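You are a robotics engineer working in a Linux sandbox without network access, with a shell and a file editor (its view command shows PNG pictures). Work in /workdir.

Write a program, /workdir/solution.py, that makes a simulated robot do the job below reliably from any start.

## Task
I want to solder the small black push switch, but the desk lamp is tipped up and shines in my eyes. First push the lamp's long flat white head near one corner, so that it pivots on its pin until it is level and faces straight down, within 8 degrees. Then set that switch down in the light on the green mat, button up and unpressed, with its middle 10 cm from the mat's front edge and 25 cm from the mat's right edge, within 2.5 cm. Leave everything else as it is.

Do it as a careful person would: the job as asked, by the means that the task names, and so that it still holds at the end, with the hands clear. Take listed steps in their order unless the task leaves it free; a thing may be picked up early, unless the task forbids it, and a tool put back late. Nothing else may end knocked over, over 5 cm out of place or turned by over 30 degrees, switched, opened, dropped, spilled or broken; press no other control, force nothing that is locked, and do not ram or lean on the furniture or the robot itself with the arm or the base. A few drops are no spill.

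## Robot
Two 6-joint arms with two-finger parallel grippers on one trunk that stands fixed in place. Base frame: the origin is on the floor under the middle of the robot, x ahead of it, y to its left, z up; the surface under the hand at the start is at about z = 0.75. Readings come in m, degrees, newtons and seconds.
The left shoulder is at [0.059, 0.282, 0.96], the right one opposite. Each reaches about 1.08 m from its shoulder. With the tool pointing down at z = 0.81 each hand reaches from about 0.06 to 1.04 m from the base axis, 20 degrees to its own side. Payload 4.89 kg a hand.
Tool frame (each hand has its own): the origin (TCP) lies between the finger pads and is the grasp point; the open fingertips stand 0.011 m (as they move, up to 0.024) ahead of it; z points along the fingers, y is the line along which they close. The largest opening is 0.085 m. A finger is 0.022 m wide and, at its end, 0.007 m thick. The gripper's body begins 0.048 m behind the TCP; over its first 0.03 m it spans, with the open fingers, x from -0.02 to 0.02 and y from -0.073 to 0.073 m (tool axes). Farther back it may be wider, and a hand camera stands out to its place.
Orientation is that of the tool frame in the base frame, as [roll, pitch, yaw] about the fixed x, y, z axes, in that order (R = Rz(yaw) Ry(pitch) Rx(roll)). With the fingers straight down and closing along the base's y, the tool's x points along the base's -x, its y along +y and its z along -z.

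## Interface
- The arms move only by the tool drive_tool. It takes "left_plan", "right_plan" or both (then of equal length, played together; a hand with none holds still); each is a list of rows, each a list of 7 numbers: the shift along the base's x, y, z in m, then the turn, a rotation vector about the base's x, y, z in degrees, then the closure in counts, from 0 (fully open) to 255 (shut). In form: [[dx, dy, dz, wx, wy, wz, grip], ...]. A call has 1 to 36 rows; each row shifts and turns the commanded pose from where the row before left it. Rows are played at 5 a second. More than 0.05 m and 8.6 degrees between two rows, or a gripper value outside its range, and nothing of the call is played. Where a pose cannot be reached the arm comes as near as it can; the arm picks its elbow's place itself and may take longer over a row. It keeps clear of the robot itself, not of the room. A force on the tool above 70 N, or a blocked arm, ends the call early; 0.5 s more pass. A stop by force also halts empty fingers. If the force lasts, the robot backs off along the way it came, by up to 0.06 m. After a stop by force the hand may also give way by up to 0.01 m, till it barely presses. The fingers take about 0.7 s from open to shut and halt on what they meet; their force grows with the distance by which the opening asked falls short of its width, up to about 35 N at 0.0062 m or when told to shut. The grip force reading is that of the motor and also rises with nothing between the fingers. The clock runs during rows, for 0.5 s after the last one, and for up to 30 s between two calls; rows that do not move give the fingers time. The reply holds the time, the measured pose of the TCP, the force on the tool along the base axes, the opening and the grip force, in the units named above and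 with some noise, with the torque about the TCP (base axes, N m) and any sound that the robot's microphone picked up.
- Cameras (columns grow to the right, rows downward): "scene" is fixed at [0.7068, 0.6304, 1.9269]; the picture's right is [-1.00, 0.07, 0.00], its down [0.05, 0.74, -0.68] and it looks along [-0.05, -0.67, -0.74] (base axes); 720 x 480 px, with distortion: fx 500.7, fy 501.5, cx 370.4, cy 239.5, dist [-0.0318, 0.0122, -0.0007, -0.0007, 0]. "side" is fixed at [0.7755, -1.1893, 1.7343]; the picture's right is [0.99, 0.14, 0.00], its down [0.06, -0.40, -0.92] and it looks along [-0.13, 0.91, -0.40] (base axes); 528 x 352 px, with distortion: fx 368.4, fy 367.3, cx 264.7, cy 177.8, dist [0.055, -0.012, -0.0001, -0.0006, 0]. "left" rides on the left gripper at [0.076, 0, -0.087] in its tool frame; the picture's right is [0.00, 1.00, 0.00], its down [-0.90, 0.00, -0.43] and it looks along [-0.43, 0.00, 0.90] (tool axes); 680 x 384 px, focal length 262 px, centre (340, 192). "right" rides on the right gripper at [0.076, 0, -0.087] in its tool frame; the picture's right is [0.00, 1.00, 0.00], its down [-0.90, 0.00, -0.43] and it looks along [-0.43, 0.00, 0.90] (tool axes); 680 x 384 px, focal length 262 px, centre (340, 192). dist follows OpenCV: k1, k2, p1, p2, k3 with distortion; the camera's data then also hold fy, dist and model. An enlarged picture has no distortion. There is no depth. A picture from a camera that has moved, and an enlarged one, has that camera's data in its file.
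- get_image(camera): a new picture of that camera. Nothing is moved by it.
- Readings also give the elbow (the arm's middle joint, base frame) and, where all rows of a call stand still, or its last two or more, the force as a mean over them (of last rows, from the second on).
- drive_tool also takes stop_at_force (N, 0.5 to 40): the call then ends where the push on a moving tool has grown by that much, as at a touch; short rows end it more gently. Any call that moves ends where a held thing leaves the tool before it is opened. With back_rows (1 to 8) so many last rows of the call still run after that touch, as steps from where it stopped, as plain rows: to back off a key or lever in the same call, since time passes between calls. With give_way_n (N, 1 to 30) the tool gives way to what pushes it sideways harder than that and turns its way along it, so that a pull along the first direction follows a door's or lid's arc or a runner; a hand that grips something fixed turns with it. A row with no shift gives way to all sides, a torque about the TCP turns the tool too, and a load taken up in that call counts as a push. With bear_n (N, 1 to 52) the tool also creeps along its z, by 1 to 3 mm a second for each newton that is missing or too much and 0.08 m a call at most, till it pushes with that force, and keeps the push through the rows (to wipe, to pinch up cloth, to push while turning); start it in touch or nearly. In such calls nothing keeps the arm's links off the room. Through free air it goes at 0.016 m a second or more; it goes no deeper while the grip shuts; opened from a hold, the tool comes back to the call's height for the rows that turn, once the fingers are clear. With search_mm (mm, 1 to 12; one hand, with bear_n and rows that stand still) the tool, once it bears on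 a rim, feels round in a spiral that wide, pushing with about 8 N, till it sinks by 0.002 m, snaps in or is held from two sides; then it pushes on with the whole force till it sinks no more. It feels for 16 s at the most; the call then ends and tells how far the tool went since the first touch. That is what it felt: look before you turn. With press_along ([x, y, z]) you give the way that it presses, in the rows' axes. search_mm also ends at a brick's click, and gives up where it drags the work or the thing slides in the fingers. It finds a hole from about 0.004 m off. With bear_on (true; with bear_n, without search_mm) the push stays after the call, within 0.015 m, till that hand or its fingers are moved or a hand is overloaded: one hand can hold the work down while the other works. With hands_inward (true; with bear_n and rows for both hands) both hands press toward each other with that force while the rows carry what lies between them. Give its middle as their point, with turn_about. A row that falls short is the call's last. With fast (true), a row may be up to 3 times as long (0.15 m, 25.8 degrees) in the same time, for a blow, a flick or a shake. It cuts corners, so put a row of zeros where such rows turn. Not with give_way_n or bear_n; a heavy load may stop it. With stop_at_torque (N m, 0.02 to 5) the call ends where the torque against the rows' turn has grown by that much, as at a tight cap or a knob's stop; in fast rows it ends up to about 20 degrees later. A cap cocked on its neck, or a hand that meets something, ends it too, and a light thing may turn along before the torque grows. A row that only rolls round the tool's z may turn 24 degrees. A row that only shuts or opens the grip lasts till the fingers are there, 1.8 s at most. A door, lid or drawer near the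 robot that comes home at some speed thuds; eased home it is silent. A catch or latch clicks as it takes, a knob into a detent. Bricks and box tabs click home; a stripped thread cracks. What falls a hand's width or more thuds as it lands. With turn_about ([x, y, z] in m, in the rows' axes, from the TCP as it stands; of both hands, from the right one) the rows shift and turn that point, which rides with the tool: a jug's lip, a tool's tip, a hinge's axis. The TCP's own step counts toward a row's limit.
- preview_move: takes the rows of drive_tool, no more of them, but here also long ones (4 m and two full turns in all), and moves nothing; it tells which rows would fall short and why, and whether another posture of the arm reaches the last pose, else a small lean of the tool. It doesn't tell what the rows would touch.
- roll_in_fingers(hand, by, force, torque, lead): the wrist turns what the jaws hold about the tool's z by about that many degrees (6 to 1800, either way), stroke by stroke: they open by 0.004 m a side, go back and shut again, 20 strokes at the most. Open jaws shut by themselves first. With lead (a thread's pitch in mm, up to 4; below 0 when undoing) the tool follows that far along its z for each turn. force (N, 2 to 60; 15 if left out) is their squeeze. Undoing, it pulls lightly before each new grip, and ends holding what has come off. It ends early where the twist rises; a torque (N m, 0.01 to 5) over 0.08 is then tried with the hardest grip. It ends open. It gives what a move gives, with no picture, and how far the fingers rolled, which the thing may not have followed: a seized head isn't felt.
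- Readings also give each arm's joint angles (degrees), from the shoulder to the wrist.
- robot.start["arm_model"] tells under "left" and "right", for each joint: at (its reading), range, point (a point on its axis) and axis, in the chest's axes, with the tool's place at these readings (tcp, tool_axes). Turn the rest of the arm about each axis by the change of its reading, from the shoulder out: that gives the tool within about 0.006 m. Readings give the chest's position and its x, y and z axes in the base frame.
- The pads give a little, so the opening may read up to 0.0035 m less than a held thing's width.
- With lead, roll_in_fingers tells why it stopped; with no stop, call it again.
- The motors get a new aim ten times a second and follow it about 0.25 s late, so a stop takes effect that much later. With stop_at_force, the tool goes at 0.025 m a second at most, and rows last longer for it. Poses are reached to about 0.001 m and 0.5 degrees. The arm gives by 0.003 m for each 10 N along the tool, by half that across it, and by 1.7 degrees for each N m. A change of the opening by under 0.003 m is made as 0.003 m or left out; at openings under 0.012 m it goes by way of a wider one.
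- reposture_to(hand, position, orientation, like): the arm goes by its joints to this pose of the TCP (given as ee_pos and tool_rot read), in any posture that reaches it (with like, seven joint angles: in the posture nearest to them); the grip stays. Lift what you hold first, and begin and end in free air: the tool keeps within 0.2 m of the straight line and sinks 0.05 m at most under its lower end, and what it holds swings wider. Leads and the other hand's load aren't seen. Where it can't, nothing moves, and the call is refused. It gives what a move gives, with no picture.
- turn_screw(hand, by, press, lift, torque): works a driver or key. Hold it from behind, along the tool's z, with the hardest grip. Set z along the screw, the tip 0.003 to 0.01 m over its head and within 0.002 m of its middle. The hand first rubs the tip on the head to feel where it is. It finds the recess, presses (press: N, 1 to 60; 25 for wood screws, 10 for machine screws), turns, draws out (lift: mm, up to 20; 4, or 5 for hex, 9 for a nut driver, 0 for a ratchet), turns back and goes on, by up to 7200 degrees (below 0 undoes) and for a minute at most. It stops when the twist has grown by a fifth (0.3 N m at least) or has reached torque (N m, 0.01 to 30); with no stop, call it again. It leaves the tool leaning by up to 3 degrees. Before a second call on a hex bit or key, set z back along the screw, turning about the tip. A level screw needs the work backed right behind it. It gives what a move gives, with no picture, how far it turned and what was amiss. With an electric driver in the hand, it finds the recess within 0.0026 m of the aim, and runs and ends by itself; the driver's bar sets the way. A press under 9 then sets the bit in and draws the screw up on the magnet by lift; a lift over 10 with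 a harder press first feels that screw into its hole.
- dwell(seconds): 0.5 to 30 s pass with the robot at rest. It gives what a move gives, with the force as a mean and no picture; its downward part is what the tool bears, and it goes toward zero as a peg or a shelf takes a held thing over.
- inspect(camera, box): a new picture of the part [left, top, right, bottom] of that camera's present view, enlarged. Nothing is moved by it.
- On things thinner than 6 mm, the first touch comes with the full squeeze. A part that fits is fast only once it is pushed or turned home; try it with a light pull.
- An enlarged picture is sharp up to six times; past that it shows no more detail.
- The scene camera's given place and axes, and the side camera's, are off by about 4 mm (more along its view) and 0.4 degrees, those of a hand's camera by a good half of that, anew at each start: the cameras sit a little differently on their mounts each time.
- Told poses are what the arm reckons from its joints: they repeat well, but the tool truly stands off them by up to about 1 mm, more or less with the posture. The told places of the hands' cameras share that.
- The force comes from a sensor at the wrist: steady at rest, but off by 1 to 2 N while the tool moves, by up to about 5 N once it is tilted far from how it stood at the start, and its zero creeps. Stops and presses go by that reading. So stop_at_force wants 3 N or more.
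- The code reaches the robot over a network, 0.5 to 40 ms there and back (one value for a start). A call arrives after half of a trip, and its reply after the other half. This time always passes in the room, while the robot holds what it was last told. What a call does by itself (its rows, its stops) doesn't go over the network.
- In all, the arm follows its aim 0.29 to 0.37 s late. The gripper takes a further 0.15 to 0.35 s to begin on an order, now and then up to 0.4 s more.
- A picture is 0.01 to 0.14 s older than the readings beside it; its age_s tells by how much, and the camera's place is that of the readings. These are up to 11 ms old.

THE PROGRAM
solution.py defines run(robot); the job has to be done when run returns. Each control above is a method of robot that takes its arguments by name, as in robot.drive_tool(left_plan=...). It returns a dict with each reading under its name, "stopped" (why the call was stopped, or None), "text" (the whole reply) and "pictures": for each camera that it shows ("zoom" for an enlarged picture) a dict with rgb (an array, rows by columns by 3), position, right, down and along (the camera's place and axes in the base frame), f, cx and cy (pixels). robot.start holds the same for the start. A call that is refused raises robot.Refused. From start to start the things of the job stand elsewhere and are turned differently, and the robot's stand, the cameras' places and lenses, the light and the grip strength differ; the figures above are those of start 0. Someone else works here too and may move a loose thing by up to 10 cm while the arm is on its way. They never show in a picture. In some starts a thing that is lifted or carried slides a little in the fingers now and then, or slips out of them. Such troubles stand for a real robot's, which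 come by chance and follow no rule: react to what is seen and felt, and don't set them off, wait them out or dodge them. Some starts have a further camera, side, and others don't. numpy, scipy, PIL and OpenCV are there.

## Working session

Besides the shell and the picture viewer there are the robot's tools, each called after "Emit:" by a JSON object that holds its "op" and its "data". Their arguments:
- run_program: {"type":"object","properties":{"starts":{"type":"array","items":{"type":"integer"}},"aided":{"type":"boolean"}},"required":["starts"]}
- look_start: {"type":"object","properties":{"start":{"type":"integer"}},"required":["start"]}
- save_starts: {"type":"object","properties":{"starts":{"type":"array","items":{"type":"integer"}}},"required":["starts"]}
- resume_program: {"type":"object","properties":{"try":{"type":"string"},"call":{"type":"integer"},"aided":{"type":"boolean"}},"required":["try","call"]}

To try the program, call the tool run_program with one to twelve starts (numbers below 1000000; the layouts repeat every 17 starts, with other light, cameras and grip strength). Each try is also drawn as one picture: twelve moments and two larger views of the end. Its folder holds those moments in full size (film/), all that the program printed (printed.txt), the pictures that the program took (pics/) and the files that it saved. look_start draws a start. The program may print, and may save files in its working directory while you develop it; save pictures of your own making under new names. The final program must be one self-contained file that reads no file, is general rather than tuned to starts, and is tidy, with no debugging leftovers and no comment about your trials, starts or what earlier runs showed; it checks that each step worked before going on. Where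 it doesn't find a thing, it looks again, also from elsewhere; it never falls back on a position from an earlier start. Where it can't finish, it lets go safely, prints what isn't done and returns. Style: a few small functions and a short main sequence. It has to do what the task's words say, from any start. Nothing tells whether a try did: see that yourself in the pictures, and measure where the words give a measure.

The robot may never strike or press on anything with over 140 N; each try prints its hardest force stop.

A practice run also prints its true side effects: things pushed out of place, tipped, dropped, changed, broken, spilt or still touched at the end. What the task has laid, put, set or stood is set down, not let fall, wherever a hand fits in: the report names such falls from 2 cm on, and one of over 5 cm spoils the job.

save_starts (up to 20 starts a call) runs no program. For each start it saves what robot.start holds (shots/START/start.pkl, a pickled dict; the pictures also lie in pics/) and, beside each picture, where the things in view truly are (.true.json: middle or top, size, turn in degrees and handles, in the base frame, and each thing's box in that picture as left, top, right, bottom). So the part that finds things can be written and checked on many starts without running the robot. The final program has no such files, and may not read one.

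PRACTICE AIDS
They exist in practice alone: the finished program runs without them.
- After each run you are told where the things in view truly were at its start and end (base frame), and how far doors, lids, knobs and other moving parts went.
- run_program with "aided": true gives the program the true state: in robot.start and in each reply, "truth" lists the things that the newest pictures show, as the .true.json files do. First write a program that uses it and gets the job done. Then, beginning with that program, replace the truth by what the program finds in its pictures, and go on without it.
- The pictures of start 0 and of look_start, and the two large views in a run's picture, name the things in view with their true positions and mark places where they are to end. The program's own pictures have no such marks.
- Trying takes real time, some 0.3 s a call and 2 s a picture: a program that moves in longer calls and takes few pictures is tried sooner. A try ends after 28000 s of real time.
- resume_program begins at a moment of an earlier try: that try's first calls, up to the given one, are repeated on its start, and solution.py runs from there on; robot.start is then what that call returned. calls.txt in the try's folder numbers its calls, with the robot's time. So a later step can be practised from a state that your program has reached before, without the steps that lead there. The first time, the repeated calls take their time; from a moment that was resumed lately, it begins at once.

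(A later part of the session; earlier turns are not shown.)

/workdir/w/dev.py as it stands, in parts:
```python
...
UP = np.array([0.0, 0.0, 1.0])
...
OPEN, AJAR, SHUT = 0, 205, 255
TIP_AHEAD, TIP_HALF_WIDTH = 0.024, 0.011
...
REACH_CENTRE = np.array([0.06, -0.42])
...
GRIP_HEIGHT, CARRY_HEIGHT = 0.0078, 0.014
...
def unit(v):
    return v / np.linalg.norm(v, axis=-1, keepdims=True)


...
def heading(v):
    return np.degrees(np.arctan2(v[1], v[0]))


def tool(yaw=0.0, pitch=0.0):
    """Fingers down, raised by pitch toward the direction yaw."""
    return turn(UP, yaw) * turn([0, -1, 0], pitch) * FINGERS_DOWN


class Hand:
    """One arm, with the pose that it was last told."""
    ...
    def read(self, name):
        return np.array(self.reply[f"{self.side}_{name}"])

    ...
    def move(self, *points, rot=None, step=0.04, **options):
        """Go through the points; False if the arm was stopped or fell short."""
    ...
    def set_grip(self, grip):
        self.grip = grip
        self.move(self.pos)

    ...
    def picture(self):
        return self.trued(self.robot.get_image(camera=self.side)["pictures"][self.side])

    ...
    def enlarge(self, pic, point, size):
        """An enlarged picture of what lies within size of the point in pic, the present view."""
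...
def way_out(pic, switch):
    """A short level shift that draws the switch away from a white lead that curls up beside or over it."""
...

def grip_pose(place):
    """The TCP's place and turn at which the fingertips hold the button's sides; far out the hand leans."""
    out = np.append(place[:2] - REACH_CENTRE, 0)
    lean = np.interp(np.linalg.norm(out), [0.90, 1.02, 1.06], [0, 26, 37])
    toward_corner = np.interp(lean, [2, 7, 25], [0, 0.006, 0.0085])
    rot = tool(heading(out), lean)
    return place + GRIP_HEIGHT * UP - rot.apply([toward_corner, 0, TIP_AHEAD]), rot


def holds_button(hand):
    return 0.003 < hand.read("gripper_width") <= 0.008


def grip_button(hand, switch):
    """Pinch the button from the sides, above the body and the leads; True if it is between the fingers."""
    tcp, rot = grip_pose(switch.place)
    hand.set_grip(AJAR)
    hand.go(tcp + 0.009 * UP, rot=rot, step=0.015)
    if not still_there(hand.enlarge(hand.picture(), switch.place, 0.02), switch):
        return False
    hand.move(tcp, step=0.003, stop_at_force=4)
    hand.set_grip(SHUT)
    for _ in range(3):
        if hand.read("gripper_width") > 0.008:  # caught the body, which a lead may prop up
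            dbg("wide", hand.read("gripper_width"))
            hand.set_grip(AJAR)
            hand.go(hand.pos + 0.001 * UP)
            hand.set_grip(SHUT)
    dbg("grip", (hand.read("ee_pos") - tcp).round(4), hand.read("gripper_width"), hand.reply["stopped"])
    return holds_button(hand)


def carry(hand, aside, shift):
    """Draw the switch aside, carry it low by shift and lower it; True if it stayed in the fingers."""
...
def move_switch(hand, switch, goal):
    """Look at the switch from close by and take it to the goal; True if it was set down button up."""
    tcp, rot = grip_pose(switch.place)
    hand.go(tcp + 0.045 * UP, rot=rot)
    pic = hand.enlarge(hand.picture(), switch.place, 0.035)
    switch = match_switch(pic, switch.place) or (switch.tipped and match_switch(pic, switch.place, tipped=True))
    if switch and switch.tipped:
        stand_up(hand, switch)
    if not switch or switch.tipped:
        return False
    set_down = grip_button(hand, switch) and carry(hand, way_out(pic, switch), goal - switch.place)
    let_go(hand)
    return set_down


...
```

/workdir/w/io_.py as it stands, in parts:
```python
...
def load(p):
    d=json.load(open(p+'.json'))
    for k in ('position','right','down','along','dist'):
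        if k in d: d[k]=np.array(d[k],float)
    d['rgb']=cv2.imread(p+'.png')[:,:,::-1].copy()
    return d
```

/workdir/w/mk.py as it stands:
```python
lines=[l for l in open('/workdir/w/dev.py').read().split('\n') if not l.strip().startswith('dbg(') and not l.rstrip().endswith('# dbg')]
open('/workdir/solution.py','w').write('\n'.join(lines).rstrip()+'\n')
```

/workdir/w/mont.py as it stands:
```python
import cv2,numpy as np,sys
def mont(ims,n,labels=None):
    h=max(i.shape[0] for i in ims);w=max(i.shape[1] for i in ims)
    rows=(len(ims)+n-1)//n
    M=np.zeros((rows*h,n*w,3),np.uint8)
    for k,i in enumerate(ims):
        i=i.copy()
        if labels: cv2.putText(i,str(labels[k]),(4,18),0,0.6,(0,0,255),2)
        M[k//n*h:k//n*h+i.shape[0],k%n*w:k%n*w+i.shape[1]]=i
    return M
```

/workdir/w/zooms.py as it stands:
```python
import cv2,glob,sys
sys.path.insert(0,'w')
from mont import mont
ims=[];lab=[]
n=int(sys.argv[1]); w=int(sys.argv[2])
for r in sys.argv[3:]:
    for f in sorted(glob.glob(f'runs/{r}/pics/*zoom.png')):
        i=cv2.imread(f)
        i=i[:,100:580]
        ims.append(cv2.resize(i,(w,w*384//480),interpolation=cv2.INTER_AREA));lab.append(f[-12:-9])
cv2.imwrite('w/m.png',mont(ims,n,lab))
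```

Emit:
{"op": "run_program", "data": {"starts": [317,316,310,311,308,315,7,24,3,6], "aided": true}}

```text
start 317: the program ran to its end; ended at 196 s after 151 calls; force stops 0; side effects: none; picture: runs/032_start317/film.png
truly, at the start (base frame, m): lamp head middle [0.861, 0.105, 1.337], turned to -38.0 degrees (shut -40.0, open 40.0); push switch middle [0.851, -0.063, 0.756], turned -109.0 degrees; craft mat top [0.741, 0.0, 0.753], turned -90.0 degrees
truly, at the end (base frame, m): lamp head middle [0.86, 0.105, 1.337], turned to -2.9 degrees (shut -40.0, open 40.0); push switch middle [0.692, -0.05, 0.756], turned 13.0 degrees; craft mat top [0.741, 0.0, 0.753], turned -90.0 degrees
truly, parts that move: lamp head turns from -40 (shut) to 40 (open) degrees: -38 at the start, -38 to -2.9 on the way, -2.9 at the end; glue gun trigger slides from 0 (shut) to 10 (open) mm: -0 at the start, -0 to -0 on the way, -0 at the end; push switch button slides from 0 (shut) to 2 (open) mm: -0 at the start, -0 to 0.4 on the way, -0 at the end
lamp head level within 1.9 degrees
  again
switch set down 1 mm from its spot

start 316: the program ran to its end; ended at 187 s after 153 calls; force stops 0; side effects: white wire was pushed out of place; picture: runs/032_start316/film.png
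truly, at the start (base frame, m): lamp head middle [0.811, 0.105, 1.337], turned to -38.0 degrees (shut -40.0, open 40.0); push switch middle [0.798, -0.069, 0.756], turned 171.0 degrees; craft mat top [0.691, 0.0, 0.753], turned -90.0 degrees
truly, at the end (base frame, m): lamp head middle [0.81, 0.105, 1.337], turned to 0.3 degrees (shut -40.0, open 40.0); push switch middle [0.643, -0.054, 0.757], turned 26.0 degrees; craft mat top [0.691, 0.0, 0.753], turned -90.0 degrees
truly, parts that move: lamp head turns from -40 (shut) to 40 (open) degrees: -38 at the start, -38 to 0.3 on the way, 0.3 at the end; glue gun trigger slides from 0 (shut) to 10 (open) mm: -0 at the start, -0 to -0 on the way, -0 at the end; push switch button slides from 0 (shut) to 2 (open) mm: -0 at the start, -0 to -0 on the way, -0 at the end
lamp head level within 0.9 degrees
  again
switch set down 1 mm from its spot

start 310: the program ran to its end; ended at 106 s after 87 calls; force stops 0; side effects: none; picture: runs/032_start310/film.png
truly, at the start (base frame, m): lamp head middle [0.811, 0.105, 1.337], turned to -38.0 degrees (shut -40.0, open 40.0); push switch middle [0.801, -0.063, 0.756], turned -109.0 degrees; craft mat top [0.691, 0.0, 0.753], turned -90.0 degrees
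truly, at the end (base frame, m): lamp head middle [0.81, 0.105, 1.337], turned to -2.6 degrees (shut -40.0, open 40.0); push switch middle [0.643, -0.051, 0.756], turned -150.0 degrees; craft mat top [0.691, 0.0, 0.753], turned -90.0 degrees
truly, parts that move: lamp head turns from -40 (shut) to 40 (open) degrees: -38 at the start, -38 to -2.6 on the way, -2.6 at the end; glue gun trigger slides from 0 (shut) to 10 (open) mm: -0 at the start, -0 to -0 on the way, -0 at the end; push switch button slides from 0 (shut) to 2 (open) mm: -0 at the start, -0 to -0 on the way, -0 at the end
lamp head level within 0.2 degrees
  again
switch set down 1 mm from its spot

start 311: the program ran to its end; ended at 130 s after 101 calls; force stops 0; side effects: none; picture: runs/032_start311/film.png
truly, at the start (base frame, m): lamp head middle [0.811, 0.105, 1.337], turned to -38.0 degrees (shut -40.0, open 40.0); push switch middle [0.801, -0.063, 0.756], turned -109.0 degrees; craft mat top [0.691, 0.0, 0.753], turned -90.0 degrees
truly, at the end (base frame, m): lamp head middle [0.81, 0.105, 1.337], turned to -3.2 degrees (shut -40.0, open 40.0); push switch middle [0.641, -0.049, 0.756], turned -156.0 degrees; craft mat top [0.691, 0.0, 0.753], turned -90.0 degrees
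truly, parts that move: lamp head turns from -40 (shut) to 40 (open) degrees: -38 at the start, -38 to -3.2 on the way, -3.2 at the end; glue gun trigger slides from 0 (shut) to 10 (open) mm: -0 at the start, -0 to -0 on the way, -0 at the end; push switch button slides from 0 (shut) to 2 (open) mm: -0 at the start, -0 to -0 on the way, -0 at the end
lamp head level within 1.7 degrees
  again
switch set down 1 mm from its spot

start 308: the program ran to its end; ended at 135 s after 100 calls; force stops 0; side effects: none; picture: runs/032_start308/film.png
truly, at the start (base frame, m): lamp head middle [0.811, 0.055, 1.337], turned to -38.0 degrees (shut -40.0, open 40.0); push switch middle [0.782, -0.118, 0.756], turned 170.0 degrees; craft mat top [0.691, -0.05, 0.753], turned -90.0 degrees
truly, at the end (base frame, m): lamp head middle [0.81, 0.055, 1.337], turned to -0.9 degrees (shut -40.0, open 40.0); push switch middle [0.645, -0.097, 0.756], turned -157.0 degrees; craft mat top [0.691, -0.05, 0.753], turned -90.0 degrees
truly, parts that move: lamp head turns from -40 (shut) to 40 (open) degrees: -38 at the start, -38 to -0.9 on the way, -0.9 at the end; glue gun trigger slides from 0 (shut) to 10 (open) mm: -0 at the start, -0 to -0 on the way, -0 at the end; push switch button slides from 0 (shut) to 2 (open) mm: -0 at the start, -0 to -0 on the way, -0 at the end
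lamp head level within 0.9 degrees
switch set down 2 mm from its spot

start 315: the program ran to its end; ended at 146 s after 109 calls; force stops 0; side effects: none; picture: runs/032_start315/film.png
truly, at the start (base frame, m): lamp head middle [0.861, 0.055, 1.337], turned to -38.0 degrees (shut -40.0, open 40.0); push switch middle [0.832, -0.122, 0.756], turned 147.0 degrees; craft mat top [0.741, -0.05, 0.753], turned -90.0 degrees
truly, at the end (base frame, m): lamp head middle [0.86, 0.055, 1.337], turned to -1.5 degrees (shut -40.0, open 40.0); push switch middle [0.691, -0.103, 0.756], turned -178.0 degrees; craft mat top [0.741, -0.05, 0.753], turned -90.0 degrees
truly, parts that move: lamp head turns from -40 (shut) to 40 (open) degrees: -38 at the start, -38 to -1.5 on the way, -1.5 at the end; glue gun trigger slides from 0 (shut) to 10 (open) mm: -0 at the start, -0 to -0 on the way, -0 at the end; push switch button slides from 0 (shut) to 2 (open) mm: -0 at the start, -0 to -0 on the way, -0 at the end
lamp head level within 0.0 degrees
switch set down 1 mm from its spot

start 7: the program ran to its end; ended at 171 s after 141 calls; force stops 0; side effects: none; picture: runs/032_start7/film.png
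truly, at the start (base frame, m): lamp head middle [0.911, 0.155, 1.337], turned to -38.0 degrees (shut -40.0, open 40.0); push switch middle [0.88, -0.011, 0.757], turned 163.0 degrees; craft mat top [0.791, 0.05, 0.753], turned -90.0 degrees
truly, at the end (base frame, m): lamp head middle [0.91, 0.155, 1.337], turned to 0.5 degrees (shut -40.0, open 40.0); push switch middle [0.739, 0.001, 0.756], turned -48.0 degrees; craft mat top [0.791, 0.05, 0.753], turned -90.0 degrees
truly, parts that move: lamp head turns from -40 (shut) to 40 (open) degrees: -38 at the start, -38 to 0.5 on the way, 0.5 at the end; glue gun trigger slides from 0 (shut) to 10 (open) mm: -0 at the start, -0 to -0 on the way, -0 at the end; push switch button slides from 0 (shut) to 2 (open) mm: -0 at the start, -0 to -0 on the way, -0 at the end
lamp head level within 1.7 degrees
  again
switch set down 2 mm from its spot

start 24: the program ran to its end; ended at 225 s after 190 calls; force stops 0; side effects: none; picture: runs/032_start24/film.png
truly, at the start (base frame, m): lamp head middle [0.911, 0.155, 1.337], turned to -38.0 degrees (shut -40.0, open 40.0); push switch middle [0.88, -0.011, 0.757], turned 163.0 degrees; craft mat top [0.791, 0.05, 0.753], turned -90.0 degrees
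truly, at the end (base frame, m): lamp head middle [0.91, 0.155, 1.337], turned to -0.8 degrees (shut -40.0, open 40.0); push switch middle [0.739, -0.001, 0.756], turned -169.0 degrees; craft mat top [0.791, 0.05, 0.753], turned -90.0 degrees
truly, parts that move: lamp head turns from -40 (shut) to 40 (open) degrees: -38 at the start, -38 to -0.8 on the way, -0.8 at the end; glue gun trigger slides from 0 (shut) to 10 (open) mm: -0 at the start, -0 to -0 on the way, -0 at the end; push switch button slides from 0 (shut) to 2 (open) mm: -0 at the start, -0 to -0 on the way, -0 at the end
lamp head level within 1.3 degrees
  again
  again
switch set down 2 mm from its spot

start 3: the program ran to its end; ended at 185 s after 171 calls; force stops 0; side effects: none; picture: runs/032_start3/film.png
truly, at the start (base frame, m): lamp head middle [0.911, 0.055, 1.337], turned to -38.0 degrees (shut -40.0, open 40.0); push switch middle [0.901, -0.113, 0.756], turned -109.0 degrees; craft mat top [0.791, -0.05, 0.753], turned -90.0 degrees
truly, at the end (base frame, m): lamp head middle [0.91, 0.055, 1.337], turned to 1.5 degrees (shut -40.0, open 40.0); push switch middle [0.736, -0.1, 0.756], turned -117.0 degrees; craft mat top [0.791, -0.05, 0.753], turned -90.0 degrees
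truly, parts that move: lamp head turns from -40 (shut) to 40 (open) degrees: -38 at the start, -38 to 1.5 on the way, 1.5 at the end; glue gun trigger slides from 0 (shut) to 10 (open) mm: -0 at the start, -0 to -0 on the way, -0 at the end; push switch button slides from 0 (shut) to 2 (open) mm: -0 at the start, -0 to -0 on the way, -0 at the end
lamp head level within 0.2 degrees
  again
  again
  again
  again
switch set down 1 mm from its spot

start 6: the program ran to its end; ended at 178 s after 142 calls; force stops 0; side effects: none; picture: runs/032_start6/film.png
truly, at the start (base frame, m): lamp head middle [0.811, 0.155, 1.337], turned to -38.0 degrees (shut -40.0, open 40.0); push switch middle [0.775, -0.002, 0.757], turned -98.0 degrees; craft mat top [0.691, 0.05, 0.753], turned -90.0 degrees
truly, at the end (base frame, m): lamp head middle [0.81, 0.155, 1.337], turned to -1.0 degrees (shut -40.0, open 40.0); push switch middle [0.639, 0.002, 0.756], turned 31.0 degrees; craft mat top [0.691, 0.05, 0.753], turned -90.0 degrees
truly, parts that move: lamp head turns from -40 (shut) to 40 (open) degrees: -38 at the start, -38 to -1 on the way, -1 at the end; glue gun trigger slides from 0 (shut) to 10 (open) mm: -0 at the start, -0 to -0 on the way, -0 at the end; push switch button slides from 0 (shut) to 2 (open) mm: -0 at the start, -0 to -0 on the way, -0 at the end
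lamp head level within 1.1 degrees
  again
switch set down 0 mm from its spot
```

```bash
cd /workdir && for d in runs/032_*; do echo $d; sed -n '/=====/,$p' $d/log.txt | grep -v "^camera\|^bare\|^touch\|^there\|^away\|^lowered\|^grip\|^carried" | awk '!($1=="switch" && $NF<0.43)' | cut -c1-110 | head -14; done
```

```text
runs/032_start24
=========
switch True [ 0.753  -0.0029  0.7527] 152 0.66
switch True [ 0.7515 -0.0023  0.7527] 152 0.56
stand [0. 0. 0.] 0.0 None [ 22.6  54.2   0.   64.5 118.6  90.2  50.5]
rolled [-0.0162  0.0177 -0.0026] 0.0 None [ 22.6  54.2   0.   64.5 118.6  90.2  50.5]
switch True [ 0.7624 -0.0037  0.7527] 156 0.67
switch True [ 0.7606 -0.0034  0.7527] 156 0.68
stand [0. 0. 0.] 0.0056 None [ 22.1  55.    0.   62.8 117.7  90.   46.1]
rolled [0.    0.    0.004] 0.0056 None [  6.9  56.6   0.   71.9 123.3  40.2  83. ]
switch False [ 0.7634 -0.007   0.7527] 12 0.84
switch False [ 0.7616 -0.007   0.7527] 12 0.78
switch False [ 7.418e-01 -3.000e-04  7.527e-01] 12 0.85
runs/032_start3
=========
switch False [ 0.9095 -0.1138  0.7524] 68 0.81
switch False [ 0.9095 -0.1138  0.7524] 68 0.84
switch False [ 0.8684 -0.1081  0.7524] 64 0.82
switch False [ 0.8681 -0.1081  0.7524] 64 0.8
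switch False [ 0.7926 -0.1041  0.7524] 52 0.85
switch False [ 0.792  -0.1035  0.7524] 52 0.83
switch False [ 0.7104 -0.0952  0.7524] 56 0.85
switch False [ 0.7107 -0.0956  0.7523] 56 0.86
switch False [ 0.7101 -0.0953  0.7523] 56 0.7
switch False [ 0.7107 -0.0952  0.7523] 64 0.87
switch False [ 0.7101 -0.0952  0.7523] 64 0.71
switch False [ 0.7357 -0.1003  0.7523] 64 0.85
runs/032_start308
=========
switch False [ 0.6535 -0.1023  0.753 ] 20 0.81
switch False [ 0.6544 -0.1026  0.753 ] 20 0.77
switch False [ 0.6459 -0.0969  0.753 ] 24 0.82
runs/032_start310
=========
switch False [ 0.7137 -0.0563  0.753 ] 28 0.84
switch False [ 0.714  -0.0569  0.753 ] 28 0.84
switch False [ 0.6604 -0.0665  0.753 ] 28 0.84
switch False [ 0.661  -0.0665  0.753 ] 28 0.79
switch False [ 0.6427 -0.0515  0.753 ] 32 0.82
runs/032_start311
=========
switch False [ 0.6431 -0.0097  0.7529] 20 0.69
switch False [0.5971 0.0743 0.7529] 24 0.86
switch False [0.5965 0.0737 0.7529] 24 0.81
switch False [ 0.6406 -0.049   0.7529] 24 0.86
runs/032_start315
=========
switch False [ 0.7184 -0.1076  0.7529] 4 0.83
switch False [ 0.7178 -0.1088  0.7529] 4 0.79
switch False [ 0.692  -0.1028  0.7529] 0 0.83
runs/032_start316
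=========
switch True [ 0.7872 -0.0852  0.7543] 248 0.66
switch True [ 0.7878 -0.0849  0.7543] 248 0.66
stand [0. 0. 0.] 0.0057 None [ 14.1  52.7   0.   67.2 119.9  89.9 -53.6]
rolled [0.    0.    0.004] 0.0057 None [ 29.1  62.9   0.   58.5 116.5 140.  -83.4]
switch False [ 0.7855 -0.0797  0.7543] 20 0.79
switch False [ 0.7855 -0.08    0.7543] 20 0.84
switch False [ 0.6444 -0.0542  0.7543] 24 0.84
runs/032_start317
=========
switch False [0.795  0.144  0.7528] 64 0.48
switch True [ 0.8392 -0.0839  0.7528] 248 0.69
switch True [ 0.8389 -0.0833  0.7528] 248 0.65
stand [0. 0. 0.] 0.0056 None [ 13.4  59.7   0.   53.4 113.   90.1 -54.4]
rolled [0.    0.    0.004] 0.0056 None [ 27.6  69.9   0.   44.2 110.5 140.  -85.1]
switch False [ 0.8373 -0.0769  0.7528] 16 0.78
switch False [ 0.8373 -0.0763  0.7528] 20 0.87
switch False [ 0.6919 -0.05    0.7528] 12 0.86
runs/032_start6
=========
switch False [0.7286 0.1897 0.753 ] 68 0.43
switch True [ 0.7653 -0.0039  0.753 ] 352 0.64
switch True [ 0.7653 -0.0036  0.753 ] 352 0.56
stand [0. 0. 0.] 0.0055 None [  20.6   58.6    0.    55.5  114.2   90.  -151.5]
rolled [0.    0.    0.004] 0.0055 None [ 34.9  65.4   0.   53.2 114.  140.1 -83.9]
switch False [0.7613 0.0009 0.753 ] 32 0.82
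switch False [7.61e-01 6.00e-04 7.53e-01] 32 0.86
switch False [0.6379 0.0021 0.753 ] 32 0.85
runs/032_start7
=========
switch True [ 0.8697 -0.0421  0.7529] 192 0.62
switch True [ 0.8718 -0.04    0.7529] 192 0.68
stand [0. 0. 0.] 0.0056 None [ 16.5  67.5   0.   37.4 104.7  89.9   4.4]
rolled [-0.0098  0.0037  0.0113] 0.0 stopped in row 7 (right hand): the held thing left the tool; the commande
switch False [ 0.8677 -0.0408  0.7529] 132 0.82
switch False [ 0.8692 -0.0402  0.7529] 132 0.83
switch False [7.365e-01 4.000e-04 7.529e-01] 132 0.88
```

```bash
cd /workdir && sed -n '/=====/,$p' runs/032_start3/log.txt | cut -c1-130 | awk '!($1=="switch" && $NF<0.43)'; python3 - <<'E'
import cv2,sys,glob,json
sys.path.insert(0,'w')
from mont import mont
def zs(r): return sorted(glob.glob(f'runs/{r}/pics/*zoom.png'))
def close(f): return json.load(open(f[:-3]+'json'))['position'][2]<0.95
fs=[f for f in zs('032_start316') if close(f)][1:7]+[f for f in zs('032_start24') if close(f)][-7:-1]
cv2.imwrite('w/m.png',mont([cv2.resize(cv2.imread(f)[:,148:532],(250,250)) for f in fs],6,[f[-21:-18]+f[-12:-9] for f in fs]))
E
cat runs/032_start24/calls.txt | wc -l; grep -v "^head" runs/032_start24/log.txt | awk '!($1=="switch" && $NF<0.43)' | cut -c1-120 | head -24
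```

```text
=========
bare True
camera [ 0.0001 -0.0004  0.    ]
touch 0.7524 stopped in row 15 (right hand): the force on the tool changed by as much as was asked; the commanded pose now lies on
switch False [ 0.9095 -0.1138  0.7524] 68 0.81
switch False [ 0.9095 -0.1138  0.7524] 68 0.84
there 0.17
grip [-0.0005 -0.0004 -0.0002] 0.0055 None
away [16.1  1.8]
carried [ 0.832 -0.107  0.798] 0.0 stopped in row 9 (right hand): the held thing left the tool; the commanded pose is now the meas
lowered [ 0.832 -0.107  0.798] 0.0 stopped in row 9 (right hand): the held thing left the tool; the commanded pose is now the meas
switch False [ 0.8684 -0.1081  0.7524] 64 0.82
switch False [ 0.8681 -0.1081  0.7524] 64 0.8
there 0.12
grip [ 0.0001 -0.0001 -0.0003] 0.0055 None
away [-41.2 -20.6]
carried [ 0.752 -0.103  0.798] 0.0 stopped in row 9 (right hand): the held thing left the tool; the commanded pose is now the meas
lowered [ 0.752 -0.103  0.798] 0.0 stopped in row 9 (right hand): the held thing left the tool; the commanded pose is now the meas
switch False [ 0.7926 -0.1041  0.7524] 52 0.85
switch False [ 0.792  -0.1035  0.7524] 52 0.83
there 0.94
switch False [ 0.7104 -0.0952  0.7524] 56 0.85
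bare False
bare True
camera [0.0002 0.0003 0.0001]
touch 0.7523 stopped in row 16 (right hand): the force on the tool changed by as much as was asked; the commanded pose now lies on
switch False [ 0.7107 -0.0956  0.7523] 56 0.86
switch False [ 0.7101 -0.0953  0.7523] 56 0.7
there 0.15
grip [ 0.0005  0.0002 -0.0004] 0.0055 None
away [0. 0.]
carried [ 0.711 -0.095  0.797] 0.0 stopped in row 6 (right hand): the held thing left the tool; the commanded pose is now the meas
lowered [ 0.711 -0.095  0.797] 0.0 stopped in row 6 (right hand): the held thing left the tool; the commanded pose is now the meas
switch False [ 0.7107 -0.0952  0.7523] 64 0.87
switch False [ 0.7101 -0.0952  0.7523] 64 0.71
there 0.15
grip [ 0.0003  0.0001 -0.0002] 0.0055 None
away [0. 0.]
carried [ 0.736 -0.101  0.798] 0.0055 None
lowered [ 0.736 -0.101  0.789] 0.0055 None
switch False [ 0.7357 -0.1003  0.7523] 64 0.85
190
bare True
camera [ 0.0022 -0.0001  0.0013]
touch 0.753 stopped in row 18 (right hand): the force on the tool changed by as much as was asked; the commanded pose no
switch False [ 0.8804 -0.0094  0.753 ] 164 0.82
switch False [ 0.8801 -0.0094  0.753 ] 164 0.82
there 0.14
grip [ 0.0003 -0.0001 -0.0001] 0.0056 None
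away [-41.4 -24.2]
switch False [ 0.7498 -0.0019  0.753 ] 24 0.77
switch True [ 7.485e-01 -4.000e-04  7.530e-01] 120 0.52
== after tipping Switch(place=array([ 7.48483327e-01, -3.56803379e-04,  7.53000000e-01]), yaw=120, tipped=True)
switch True [ 7.479e-01 -7.000e-04  7.530e-01] 120 0.56
=========
bare False
bare True
camera [0.0003 0.0008 0.0002]
touch 0.7527 stopped in row 16 (right hand): the force on the tool changed by as much as was asked; the commanded pose n
switch True [ 0.753  -0.0029  0.7527] 152 0.66
switch True [ 0.7515 -0.0023  0.7527] 152 0.56
stand [0. 0. 0.] 0.0 None [ 22.6  54.2   0.   64.5 118.6  90.2  50.5]
rolled [-0.0162  0.0177 -0.0026] 0.0 None [ 22.6  54.2   0.   64.5 118.6  90.2  50.5]
switch True [ 0.7624 -0.0037  0.7527] 156 0.67
switch True [ 0.7606 -0.0034  0.7527] 156 0.68
stand [0. 0. 0.] 0.0056 None [ 22.1  55.    0.   62.8 117.7  90.   46.1]
```

View /workdir/w/m.png

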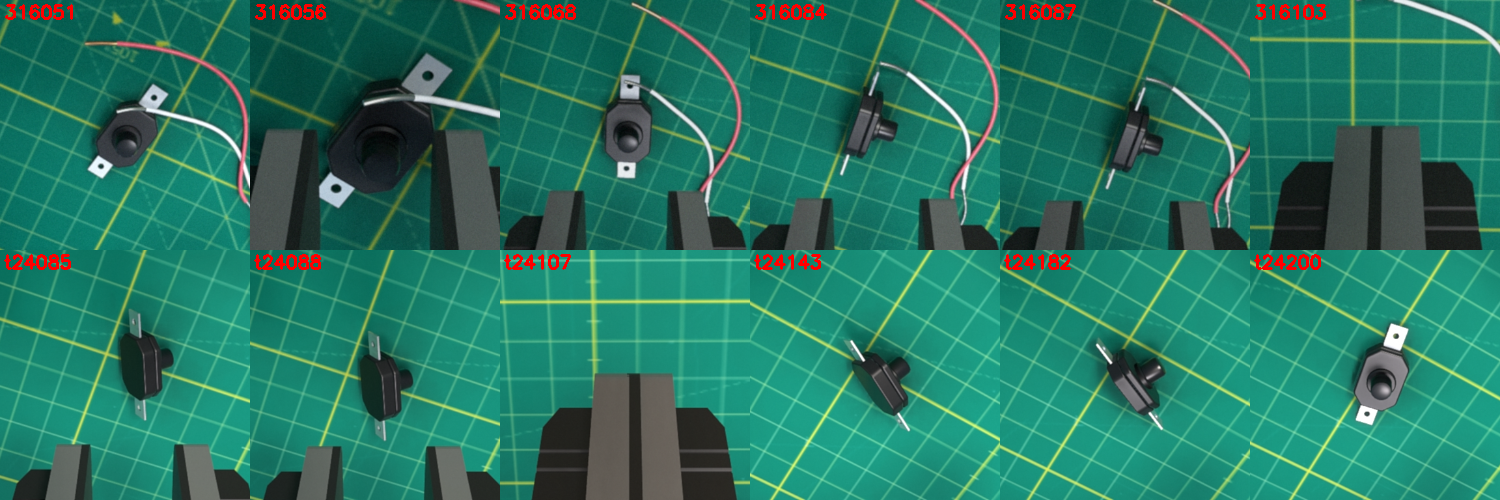

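```bash
cd /workdir && grep -v "^head" runs/032_start316/log.txt | head -10 | cut -c1-100; sed -n 30,56p runs/032_start316/calls.txt | tr '\n' ';'; echo; for d in runs/*; do n=${d##*start}; if [ $((n % 17)) = 10 ]; then echo $d $(grep -h "^away" $d/log.txt 2>/dev/null | head -2); fi; done
```

```text
bare True
camera [ 0.0002 -0.0003  0.0001]
touch 0.7534 stopped in row 14 (right hand): the force on the tool changed by as much as was asked; 
switch False [ 0.7991 -0.0696  0.7534] 172 0.79
switch False [ 0.7997 -0.0699  0.7534] 172 0.81
there 0.16
grip [-0.0003 -0.0003 -0.0008] 0.0057 None
away [ 34.6 -32.4]
switch False [ 0.6544 -0.0532  0.7534] 16 0.81
switch False [ 0.6603 -0.0568  0.7534] 0 0.34
30 48.1 s drive_tool;31 48.2 s get_image;32 51.9 s drive_tool;33 51.9 s get_image;34 51.9 s inspect;35 53.1 s drive_tool;36 56.5 s drive_tool;37 57.5 s drive_tool;38 58.9 s drive_tool;39 58.9 s get_image;40 59.0 s inspect;41 60.9 s drive_tool;42 60.9 s get_image;43 60.9 s inspect;44 62.5 s drive_tool;45 63.7 s drive_tool;46 63.7 s get_image;47 63.8 s inspect;48 65.2 s drive_tool;49 66.4 s drive_tool;50 68.8 s drive_tool;51 72.2 s drive_tool;52 73.7 s drive_tool;53 74.9 s drive_tool;54 76.1 s drive_tool;55 77.7 s drive_tool;56 77.7 s get_image;
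runs/010_start27
runs/011_start27
runs/012_start27
runs/012_start44
runs/022_start214 away [ 31.9 -29. ]
runs/022_start231 away [ 32.7 -29.1] away [0. 0.]
runs/025_start316
runs/032_start316 away [ 34.6 -32.4] away [0. 0.]
```

```bash
cd /workdir && cat > w/lead_tail.py <<'E'

def dbg(*a): pass


def run(robot):
    hand = Hand(robot, "right")
    hand.grip = SHUT
    place = np.array([0.7997, -0.0699, 0.7534])
    start = hand.pos
    aside = 0.02 * unit(np.array([34.6, -32.4, 0]))
    shot = lambda: hand.enlarge(hand.picture(), hand.pos - 0.032 * UP + [0, 0.01, 0], 0.04)
    shot()
    for k in (0.25, 0.5, 0.75, 1):
        hand.move(start + 0.002 * UP + k * (aside + 0.012 * UP), step=0.003)
        shot()
    a = hand.pos
    b = start + np.array([0.644, -0.05, 0.7534]) - place + 0.014 * UP
    for k in (0.08, 0.16, 0.24, 0.32, 0.4, 0.6, 1):
        hand.move(a + k * (b - a), step=0.012)
        shot()
E
cat w/dev.py w/lead_tail.py > solution.py
```

```text
(no output)
```

Emit:
{"op": "resume_program", "data": {"try": "032_start316", "call": 49}}

```text
start 316: the program ran to its end; ended at 79 s after 35 calls; force stops 0; side effects: white wire was pushed out of place; switch button is still touched; white wire is still touched; picture: runs/033_start316/film.png
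truly, at the start (base frame, m): lamp head middle [0.811, 0.105, 1.337], turned to -38.0 degrees (shut -40.0, open 40.0); push switch middle [0.798, -0.069, 0.756], turned 171.0 degrees; craft mat top [0.691, 0.0, 0.753], turned -90.0 degrees
truly, at the end (base frame, m): lamp head middle [0.81, 0.105, 1.337], turned to 0.3 degrees (shut -40.0, open 40.0); push switch middle [0.642, -0.051, 0.77], turned 171.0 degrees; craft mat top [0.691, 0.0, 0.753], turned -90.0 degrees; push switch button middle [0.642, -0.051, 0.777], slid to -0.0 (shut 0.0, open 0.002); wire middle [0.643, -0.035, 0.763]; wire middle [0.632, -0.031, 0.758]; tape strip middle [0.599, -0.147, 0.754], its own corners [[0.58, -0.137, 0.754], [0.579, -0.156, 0.754], [0.618, -0.157, 0.758], [0.619, -0.138, 0.758]], 100% lying open; glued pencil middle [0.731, 0.048, 0.762], turned 9.0 degrees; craft mat middle [0.766, 0.0, 0.751], turned -90.0 degrees; tape strip middle [0.601, -0.18, 0.754], its own corners [[0.581, -0.171, 0.754], [0.581, -0.19, 0.754], [0.62, -0.189, 0.758], [0.62, -0.17, 0.758]], 100% lying open; release card middle [0.601, -0.18, 0.753], turned -87.0 degrees; glued pencil middle [0.727, 0.083, 0.762], turned 9.0 degrees; taped battery middle [0.744, 0.068, 0.762], turned -81.0 degrees; tape strip middle [0.603, -0.213, 0.754], its own corners [[0.582, -0.206, 0.754], [0.584, -0.224, 0.754], [0.623, -0.22, 0.758], [0.621, -0.202, 0.758]], 100% lying open; pencil middle [0.69, -0.245, 0.756], turned -2.0 degrees; pencil middle [0.695, -0.275, 0.756], turned 2.0 degrees
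truly, parts that move: lamp head turns from -40 (shut) to 40 (open) degrees: -38 at the start, -38 to 0.3 on the way, 0.3 at the end; glue gun trigger slides from 0 (shut) to 10 (open) mm: -0 at the start, -0 to -0 on the way, -0 at the end; push switch button slides from 0 (shut) to 2 (open) mm: -0 at the start, -0 to -0 on the way, -0 at the end
```

```bash
cd /workdir && python3 w/zooms.py 4 380 033_start316
```

```text
(no output)
```

View /workdir/w/m.png

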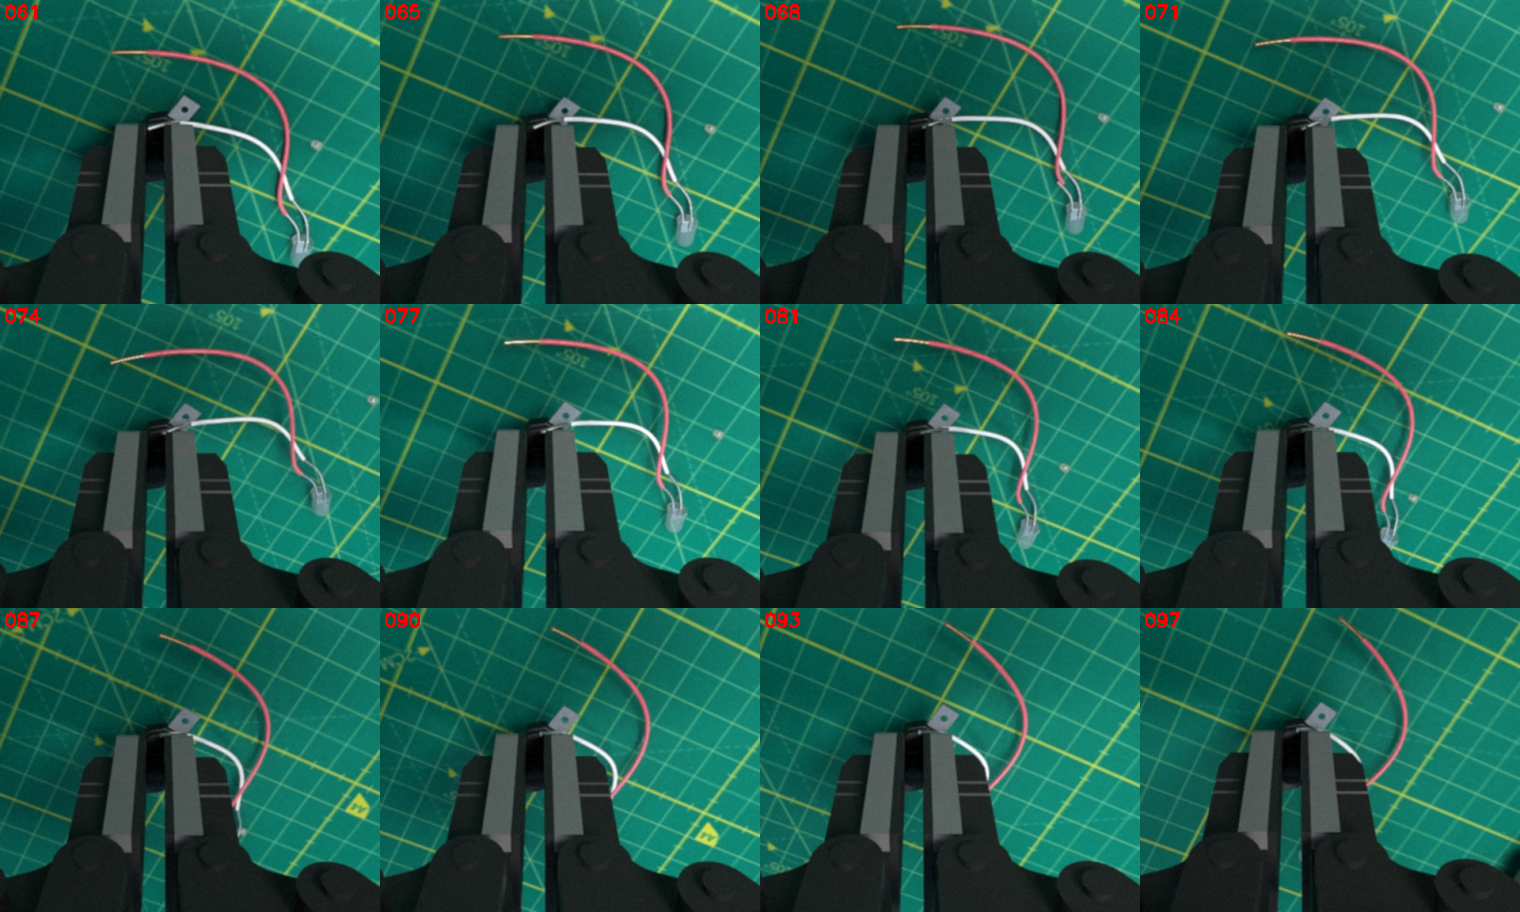

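```bash
cd /workdir && python3 - <<'E'
s=open('/workdir/w/dev.py').read()
old=s[s.index('def grip_pose'):s.index('def holds_button')]
new='''def grip_pose(place, aside=np.zeros(3)):
    """The TCP's place and turn for holding the button: the pads set off toward aside; far out the hand leans."""
    out = np.append(place[:2] - REACH_CENTRE, 0)
    lean = np.interp(np.linalg.norm(out), [0.90, 1.02, 1.06], [0, 26, 37])
    toward_edge = np.interp(lean, [0, 5, 25], [0.007 * np.sign(aside @ out), 0.007, 0.0085])
    rot = tool(heading(out), lean)
    return place + GRIP_HEIGHT * UP - rot.apply([toward_edge, 0, TIP_AHEAD]), rot


'''
s=s.replace(old,new)
s=s.replace('''def grip_button(hand, switch):''','''def grip_button(hand, switch, aside):''')
s=s.replace('''    tcp, rot = grip_pose(switch.place)
    hand.set_grip(AJAR)''','''    tcp, rot = grip_pose(switch.place, aside)
    hand.set_grip(AJAR)''')
s=s.replace('''    set_down = grip_button(hand, switch) and carry(hand, way_out(pic, switch), goal - switch.place)
''','''    aside = way_out(pic, switch)
    set_down = grip_button(hand, switch, aside) and carry(hand, aside, goal - switch.place)
''')
open('/workdir/w/dev.py','w').write(s)
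E
cp w/dev.py solution.py; python3 -c "print([ (s,s%17) for s in (316,333,350,367,384,401,418,435,340,357,344,349)])"
```

```text
[(316, 10), (333, 10), (350, 10), (367, 10), (384, 10), (401, 10), (418, 10), (435, 10), (340, 0), (357, 0), (344, 4), (349, 9)]
```

Emit:
{"op": "run_program", "data": {"starts": [316,333,350,367,384,401,418,435,340,357,344,349]}}

```text
start 316: the program ran to its end; ended at 99 s after 69 calls; force stops 0; side effects: none; picture: runs/034_start316/film.png
truly, at the start (base frame, m): lamp head middle [0.811, 0.105, 1.337], turned to -38.0 degrees (shut -40.0, open 40.0); push switch middle [0.798, -0.069, 0.756], turned 171.0 degrees; craft mat top [0.691, 0.0, 0.753], turned -90.0 degrees
truly, at the end (base frame, m): lamp head middle [0.81, 0.105, 1.337], turned to -0.7 degrees (shut -40.0, open 40.0); push switch middle [0.644, -0.053, 0.756], turned 170.0 degrees; craft mat top [0.691, 0.0, 0.753], turned -90.0 degrees
truly, parts that move: lamp head turns from -40 (shut) to 40 (open) degrees: -38 at the start, -38 to -0.7 on the way, -0.7 at the end; glue gun trigger slides from 0 (shut) to 10 (open) mm: -0 at the start, -0 to -0 on the way, -0 at the end; push switch button slides from 0 (shut) to 2 (open) mm: -0 at the start, -0 to -0 on the way, -0 at the end
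lamp head level within 1.7 degrees
switch set down 1 mm from its spot

start 333: the program ran to its end; ended at 85 s after 60 calls; force stops 0; side effects: none; picture: runs/034_start333/film.png
truly, at the start (base frame, m): lamp head middle [0.811, 0.105, 1.337], turned to -38.0 degrees (shut -40.0, open 40.0); push switch middle [0.798, -0.069, 0.756], turned 171.0 degrees; craft mat top [0.691, 0.0, 0.753], turned -90.0 degrees
truly, at the end (base frame, m): lamp head middle [0.81, 0.105, 1.337], turned to 0.4 degrees (shut -40.0, open 40.0); push switch middle [0.643, -0.05, 0.756], turned 170.0 degrees; craft mat top [0.691, 0.0, 0.753], turned -90.0 degrees
truly, parts that move: lamp head turns from -40 (shut) to 40 (open) degrees: -38 at the start, -38 to 0.4 on the way, 0.4 at the end; glue gun trigger slides from 0 (shut) to 10 (open) mm: -0 at the start, -0 to -0 on the way, -0 at the end; push switch button slides from 0 (shut) to 2 (open) mm: -0 at the start, -0 to -0 on the way, -0 at the end
lamp head level within 0.9 degrees
switch set down 1 mm from its spot

start 350: the program ran to its end; ended at 85 s after 60 calls; force stops 0; side effects: none; picture: runs/034_start350/film.png
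truly, at the start (base frame, m): lamp head middle [0.811, 0.105, 1.337], turned to -38.0 degrees (shut -40.0, open 40.0); push switch middle [0.798, -0.069, 0.756], turned 171.0 degrees; craft mat top [0.691, 0.0, 0.753], turned -90.0 degrees
truly, at the end (base frame, m): lamp head middle [0.81, 0.105, 1.337], turned to -1.3 degrees (shut -40.0, open 40.0); push switch middle [0.641, -0.053, 0.756], turned 170.0 degrees; craft mat top [0.691, 0.0, 0.753], turned -90.0 degrees
truly, parts that move: lamp head turns from -40 (shut) to 40 (open) degrees: -38 at the start, -38 to -1.3 on the way, -1.3 at the end; glue gun trigger slides from 0 (shut) to 10 (open) mm: -0 at the start, -0 to -0 on the way, -0 at the end; push switch button slides from 0 (shut) to 2 (open) mm: -0 at the start, -0 to -0 on the way, -0 at the end
lamp head level within 0.1 degrees
switch set down 4 mm from its spot

start 367: the program ran to its end; ended at 85 s after 60 calls; force stops 0; side effects: none; picture: runs/034_start367/film.png
truly, at the start (base frame, m): lamp head middle [0.811, 0.105, 1.337], turned to -38.0 degrees (shut -40.0, open 40.0); push switch middle [0.798, -0.069, 0.756], turned 171.0 degrees; craft mat top [0.691, 0.0, 0.753], turned -90.0 degrees
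truly, at the end (base frame, m): lamp head middle [0.81, 0.105, 1.337], turned to 1.7 degrees (shut -40.0, open 40.0); push switch middle [0.642, -0.054, 0.756], turned 170.0 degrees; craft mat top [0.691, 0.0, 0.753], turned -90.0 degrees
truly, parts that move: lamp head turns from -40 (shut) to 40 (open) degrees: -38 at the start, -38 to 1.7 on the way, 1.7 at the end; glue gun trigger slides from 0 (shut) to 10 (open) mm: -0 at the start, -0 to -0 on the way, -0 at the end; push switch button slides from 0 (shut) to 2 (open) mm: -0 at the start, -0 to -0 on the way, -0 at the end
lamp head level within 0.5 degrees
switch set down 1 mm from its spot

start 384: the program ran to its end; ended at 115 s after 78 calls; force stops 0; side effects: none; picture: runs/034_start384/film.png
truly, at the start (base frame, m): lamp head middle [0.811, 0.105, 1.337], turned to -38.0 degrees (shut -40.0, open 40.0); push switch middle [0.798, -0.069, 0.756], turned 171.0 degrees; craft mat top [0.691, 0.0, 0.753], turned -90.0 degrees
truly, at the end (base frame, m): lamp head middle [0.81, 0.105, 1.337], turned to -0.8 degrees (shut -40.0, open 40.0); push switch middle [0.639, -0.048, 0.756], turned 169.0 degrees; craft mat top [0.691, 0.0, 0.753], turned -90.0 degrees
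truly, parts that move: lamp head turns from -40 (shut) to 40 (open) degrees: -38 at the start, -38 to -0.8 on the way, -0.8 at the end; glue gun trigger slides from 0 (shut) to 10 (open) mm: -0 at the start, -0 to -0 on the way, -0 at the end; push switch button slides from 0 (shut) to 2 (open) mm: -0 at the start, -0 to -0 on the way, -0 at the end
lamp head level within 0.6 degrees
switch set down 2 mm from its spot

start 401: the program ran to its end; ended at 75 s after 51 calls; force stops 0; side effects: none; picture: runs/034_start401/film.png
truly, at the start (base frame, m): lamp head middle [0.811, 0.105, 1.337], turned to -38.0 degrees (shut -40.0, open 40.0); push switch middle [0.798, -0.069, 0.756], turned 171.0 degrees; craft mat top [0.691, 0.0, 0.753], turned -90.0 degrees
truly, at the end (base frame, m): lamp head middle [0.81, 0.105, 1.337], turned to 0.3 degrees (shut -40.0, open 40.0); push switch middle [0.644, -0.049, 0.756], turned 170.0 degrees; craft mat top [0.691, 0.0, 0.753], turned -90.0 degrees
truly, parts that move: lamp head turns from -40 (shut) to 40 (open) degrees: -38 at the start, -38 to 0.3 on the way, 0.3 at the end; glue gun trigger slides from 0 (shut) to 10 (open) mm: -0 at the start, -0 to -0 on the way, -0 at the end; push switch button slides from 0 (shut) to 2 (open) mm: -0 at the start, -0 to -0 on the way, -0 at the end
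lamp head level within 1.5 degrees
switch set down 2 mm from its spot

start 418: the program ran to its end; ended at 70 s after 51 calls; force stops 0; side effects: none; picture: runs/034_start418/film.png
truly, at the start (base frame, m): lamp head middle [0.811, 0.105, 1.337], turned to -38.0 degrees (shut -40.0, open 40.0); push switch middle [0.798, -0.069, 0.756], turned 171.0 degrees; craft mat top [0.691, 0.0, 0.753], turned -90.0 degrees
truly, at the end (base frame, m): lamp head middle [0.81, 0.105, 1.337], turned to -0.7 degrees (shut -40.0, open 40.0); push switch middle [0.64, -0.056, 0.756], turned 170.0 degrees; craft mat top [0.691, 0.0, 0.753], turned -90.0 degrees
truly, parts that move: lamp head turns from -40 (shut) to 40 (open) degrees: -38 at the start, -38 to -0.7 on the way, -0.7 at the end; glue gun trigger slides from 0 (shut) to 10 (open) mm: -0 at the start, -0 to -0 on the way, -0 at the end; push switch button slides from 0 (shut) to 2 (open) mm: -0 at the start, -0 to -0 on the way, -0 at the end
lamp head level within 1.8 degrees
switch set down 3 mm from its spot

start 435: the program ran to its end; ended at 71 s after 51 calls; force stops 0; side effects: none; picture: runs/034_start435/film.png
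truly, at the start (base frame, m): lamp head middle [0.811, 0.105, 1.337], turned to -38.0 degrees (shut -40.0, open 40.0); push switch middle [0.798, -0.069, 0.756], turned 171.0 degrees; craft mat top [0.691, 0.0, 0.753], turned -90.0 degrees
truly, at the end (base frame, m): lamp head middle [0.81, 0.105, 1.337], turned to -2.3 degrees (shut -40.0, open 40.0); push switch middle [0.64, -0.047, 0.756], turned 169.0 degrees; craft mat top [0.691, 0.0, 0.753], turned -90.0 degrees
truly, parts that move: lamp head turns from -40 (shut) to 40 (open) degrees: -38 at the start, -38 to -2.3 on the way, -2.3 at the end; glue gun trigger slides from 0 (shut) to 10 (open) mm: -0 at the start, -0 to -0 on the way, -0 at the end; push switch button slides from 0 (shut) to 2 (open) mm: -0 at the start, -0 to -0 on the way, -0 at the end
lamp head level within 1.6 degrees
switch set down 1 mm from its spot

start 340: the program ran to its end; ended at 72 s after 51 calls; force stops 0; side effects: none; picture: runs/034_start340/film.png
truly, at the start (base frame, m): lamp head middle [0.811, 0.105, 1.337], turned to -38.0 degrees (shut -40.0, open 40.0); push switch middle [0.78, -0.064, 0.756], turned -97.0 degrees; craft mat top [0.691, 0.0, 0.753], turned -90.0 degrees
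truly, at the end (base frame, m): lamp head middle [0.81, 0.105, 1.337], turned to -1.9 degrees (shut -40.0, open 40.0); push switch middle [0.641, -0.052, 0.756], turned -95.0 degrees; craft mat top [0.691, 0.0, 0.753], turned -90.0 degrees
truly, parts that move: lamp head turns from -40 (shut) to 40 (open) degrees: -38 at the start, -38 to -1.9 on the way, -1.9 at the end; glue gun trigger slides from 0 (shut) to 10 (open) mm: -0 at the start, -0 to -0 on the way, -0 at the end; push switch button slides from 0 (shut) to 2 (open) mm: -0 at the start, -0 to -0 on the way, -0 at the end
lamp head level within 0.7 degrees
switch set down 1 mm from its spot

start 357: the program ran to its end; ended at 84 s after 72 calls; force stops 0; side effects: none; picture: runs/034_start357/film.png
truly, at the start (base frame, m): lamp head middle [0.811, 0.105, 1.337], turned to -38.0 degrees (shut -40.0, open 40.0); push switch middle [0.78, -0.064, 0.756], turned -97.0 degrees; craft mat top [0.691, 0.0, 0.753], turned -90.0 degrees
truly, at the end (base frame, m): lamp head middle [0.81, 0.105, 1.337], turned to -2.8 degrees (shut -40.0, open 40.0); push switch middle [0.639, -0.051, 0.756], turned -81.0 degrees; craft mat top [0.691, 0.0, 0.753], turned -90.0 degrees
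truly, parts that move: lamp head turns from -40 (shut) to 40 (open) degrees: -38 at the start, -38 to -2.8 on the way, -2.8 at the end; glue gun trigger slides from 0 (shut) to 10 (open) mm: -0 at the start, -0 to -0 on the way, -0 at the end; push switch button slides from 0 (shut) to 2 (open) mm: -0 at the start, -0 to -0 on the way, -0 at the end
lamp head level within 1.6 degrees
  again
  again
switch set down 1 mm from its spot

start 344: the program ran to its end; ended at 85 s after 60 calls; force stops 0; side effects: none; picture: runs/034_start344/film.png
truly, at the start (base frame, m): lamp head middle [0.811, 0.105, 1.337], turned to -38.0 degrees (shut -40.0, open 40.0); push switch middle [0.801, -0.063, 0.756], turned -109.0 degrees; craft mat top [0.691, 0.0, 0.753], turned -90.0 degrees
truly, at the end (base frame, m): lamp head middle [0.81, 0.105, 1.337], turned to -3.2 degrees (shut -40.0, open 40.0); push switch middle [0.64, -0.051, 0.756], turned -113.0 degrees; craft mat top [0.691, 0.0, 0.753], turned -90.0 degrees
truly, parts that move: lamp head turns from -40 (shut) to 40 (open) degrees: -38 at the start, -38 to -3.2 on the way, -3.2 at the end; glue gun trigger slides from 0 (shut) to 10 (open) mm: -0 at the start, -0 to -0 on the way, -0 at the end; push switch button slides from 0 (shut) to 2 (open) mm: -0 at the start, -0 to -0 on the way, -0 at the end
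lamp head level within 2.3 degrees
switch set down 1 mm from its spot

start 349: the program ran to its end; ended at 134 s after 102 calls; force stops 0; side effects: none; picture: runs/034_start349/film.png
truly, at the start (base frame, m): lamp head middle [0.861, 0.055, 1.337], turned to -38.0 degrees (shut -40.0, open 40.0); push switch middle [0.832, -0.122, 0.756], turned 147.0 degrees; craft mat top [0.741, -0.05, 0.753], turned -90.0 degrees
truly, at the end (base frame, m): lamp head middle [0.86, 0.055, 1.337], turned to -0.7 degrees (shut -40.0, open 40.0); push switch middle [0.692, -0.101, 0.756], turned 170.0 degrees; craft mat top [0.741, -0.05, 0.753], turned -90.0 degrees
truly, parts that move: lamp head turns from -40 (shut) to 40 (open) degrees: -38 at the start, -38 to -0.7 on the way, -0.7 at the end; glue gun trigger slides from 0 (shut) to 10 (open) mm: -0 at the start, -0 to -0 on the way, -0 at the end; push switch button slides from 0 (shut) to 2 (open) mm: -0 at the start, -0 to -0 on the way, -0 at the end
lamp head level within 0.3 degrees
  again
  again
switch set down 2 mm from its spot
```

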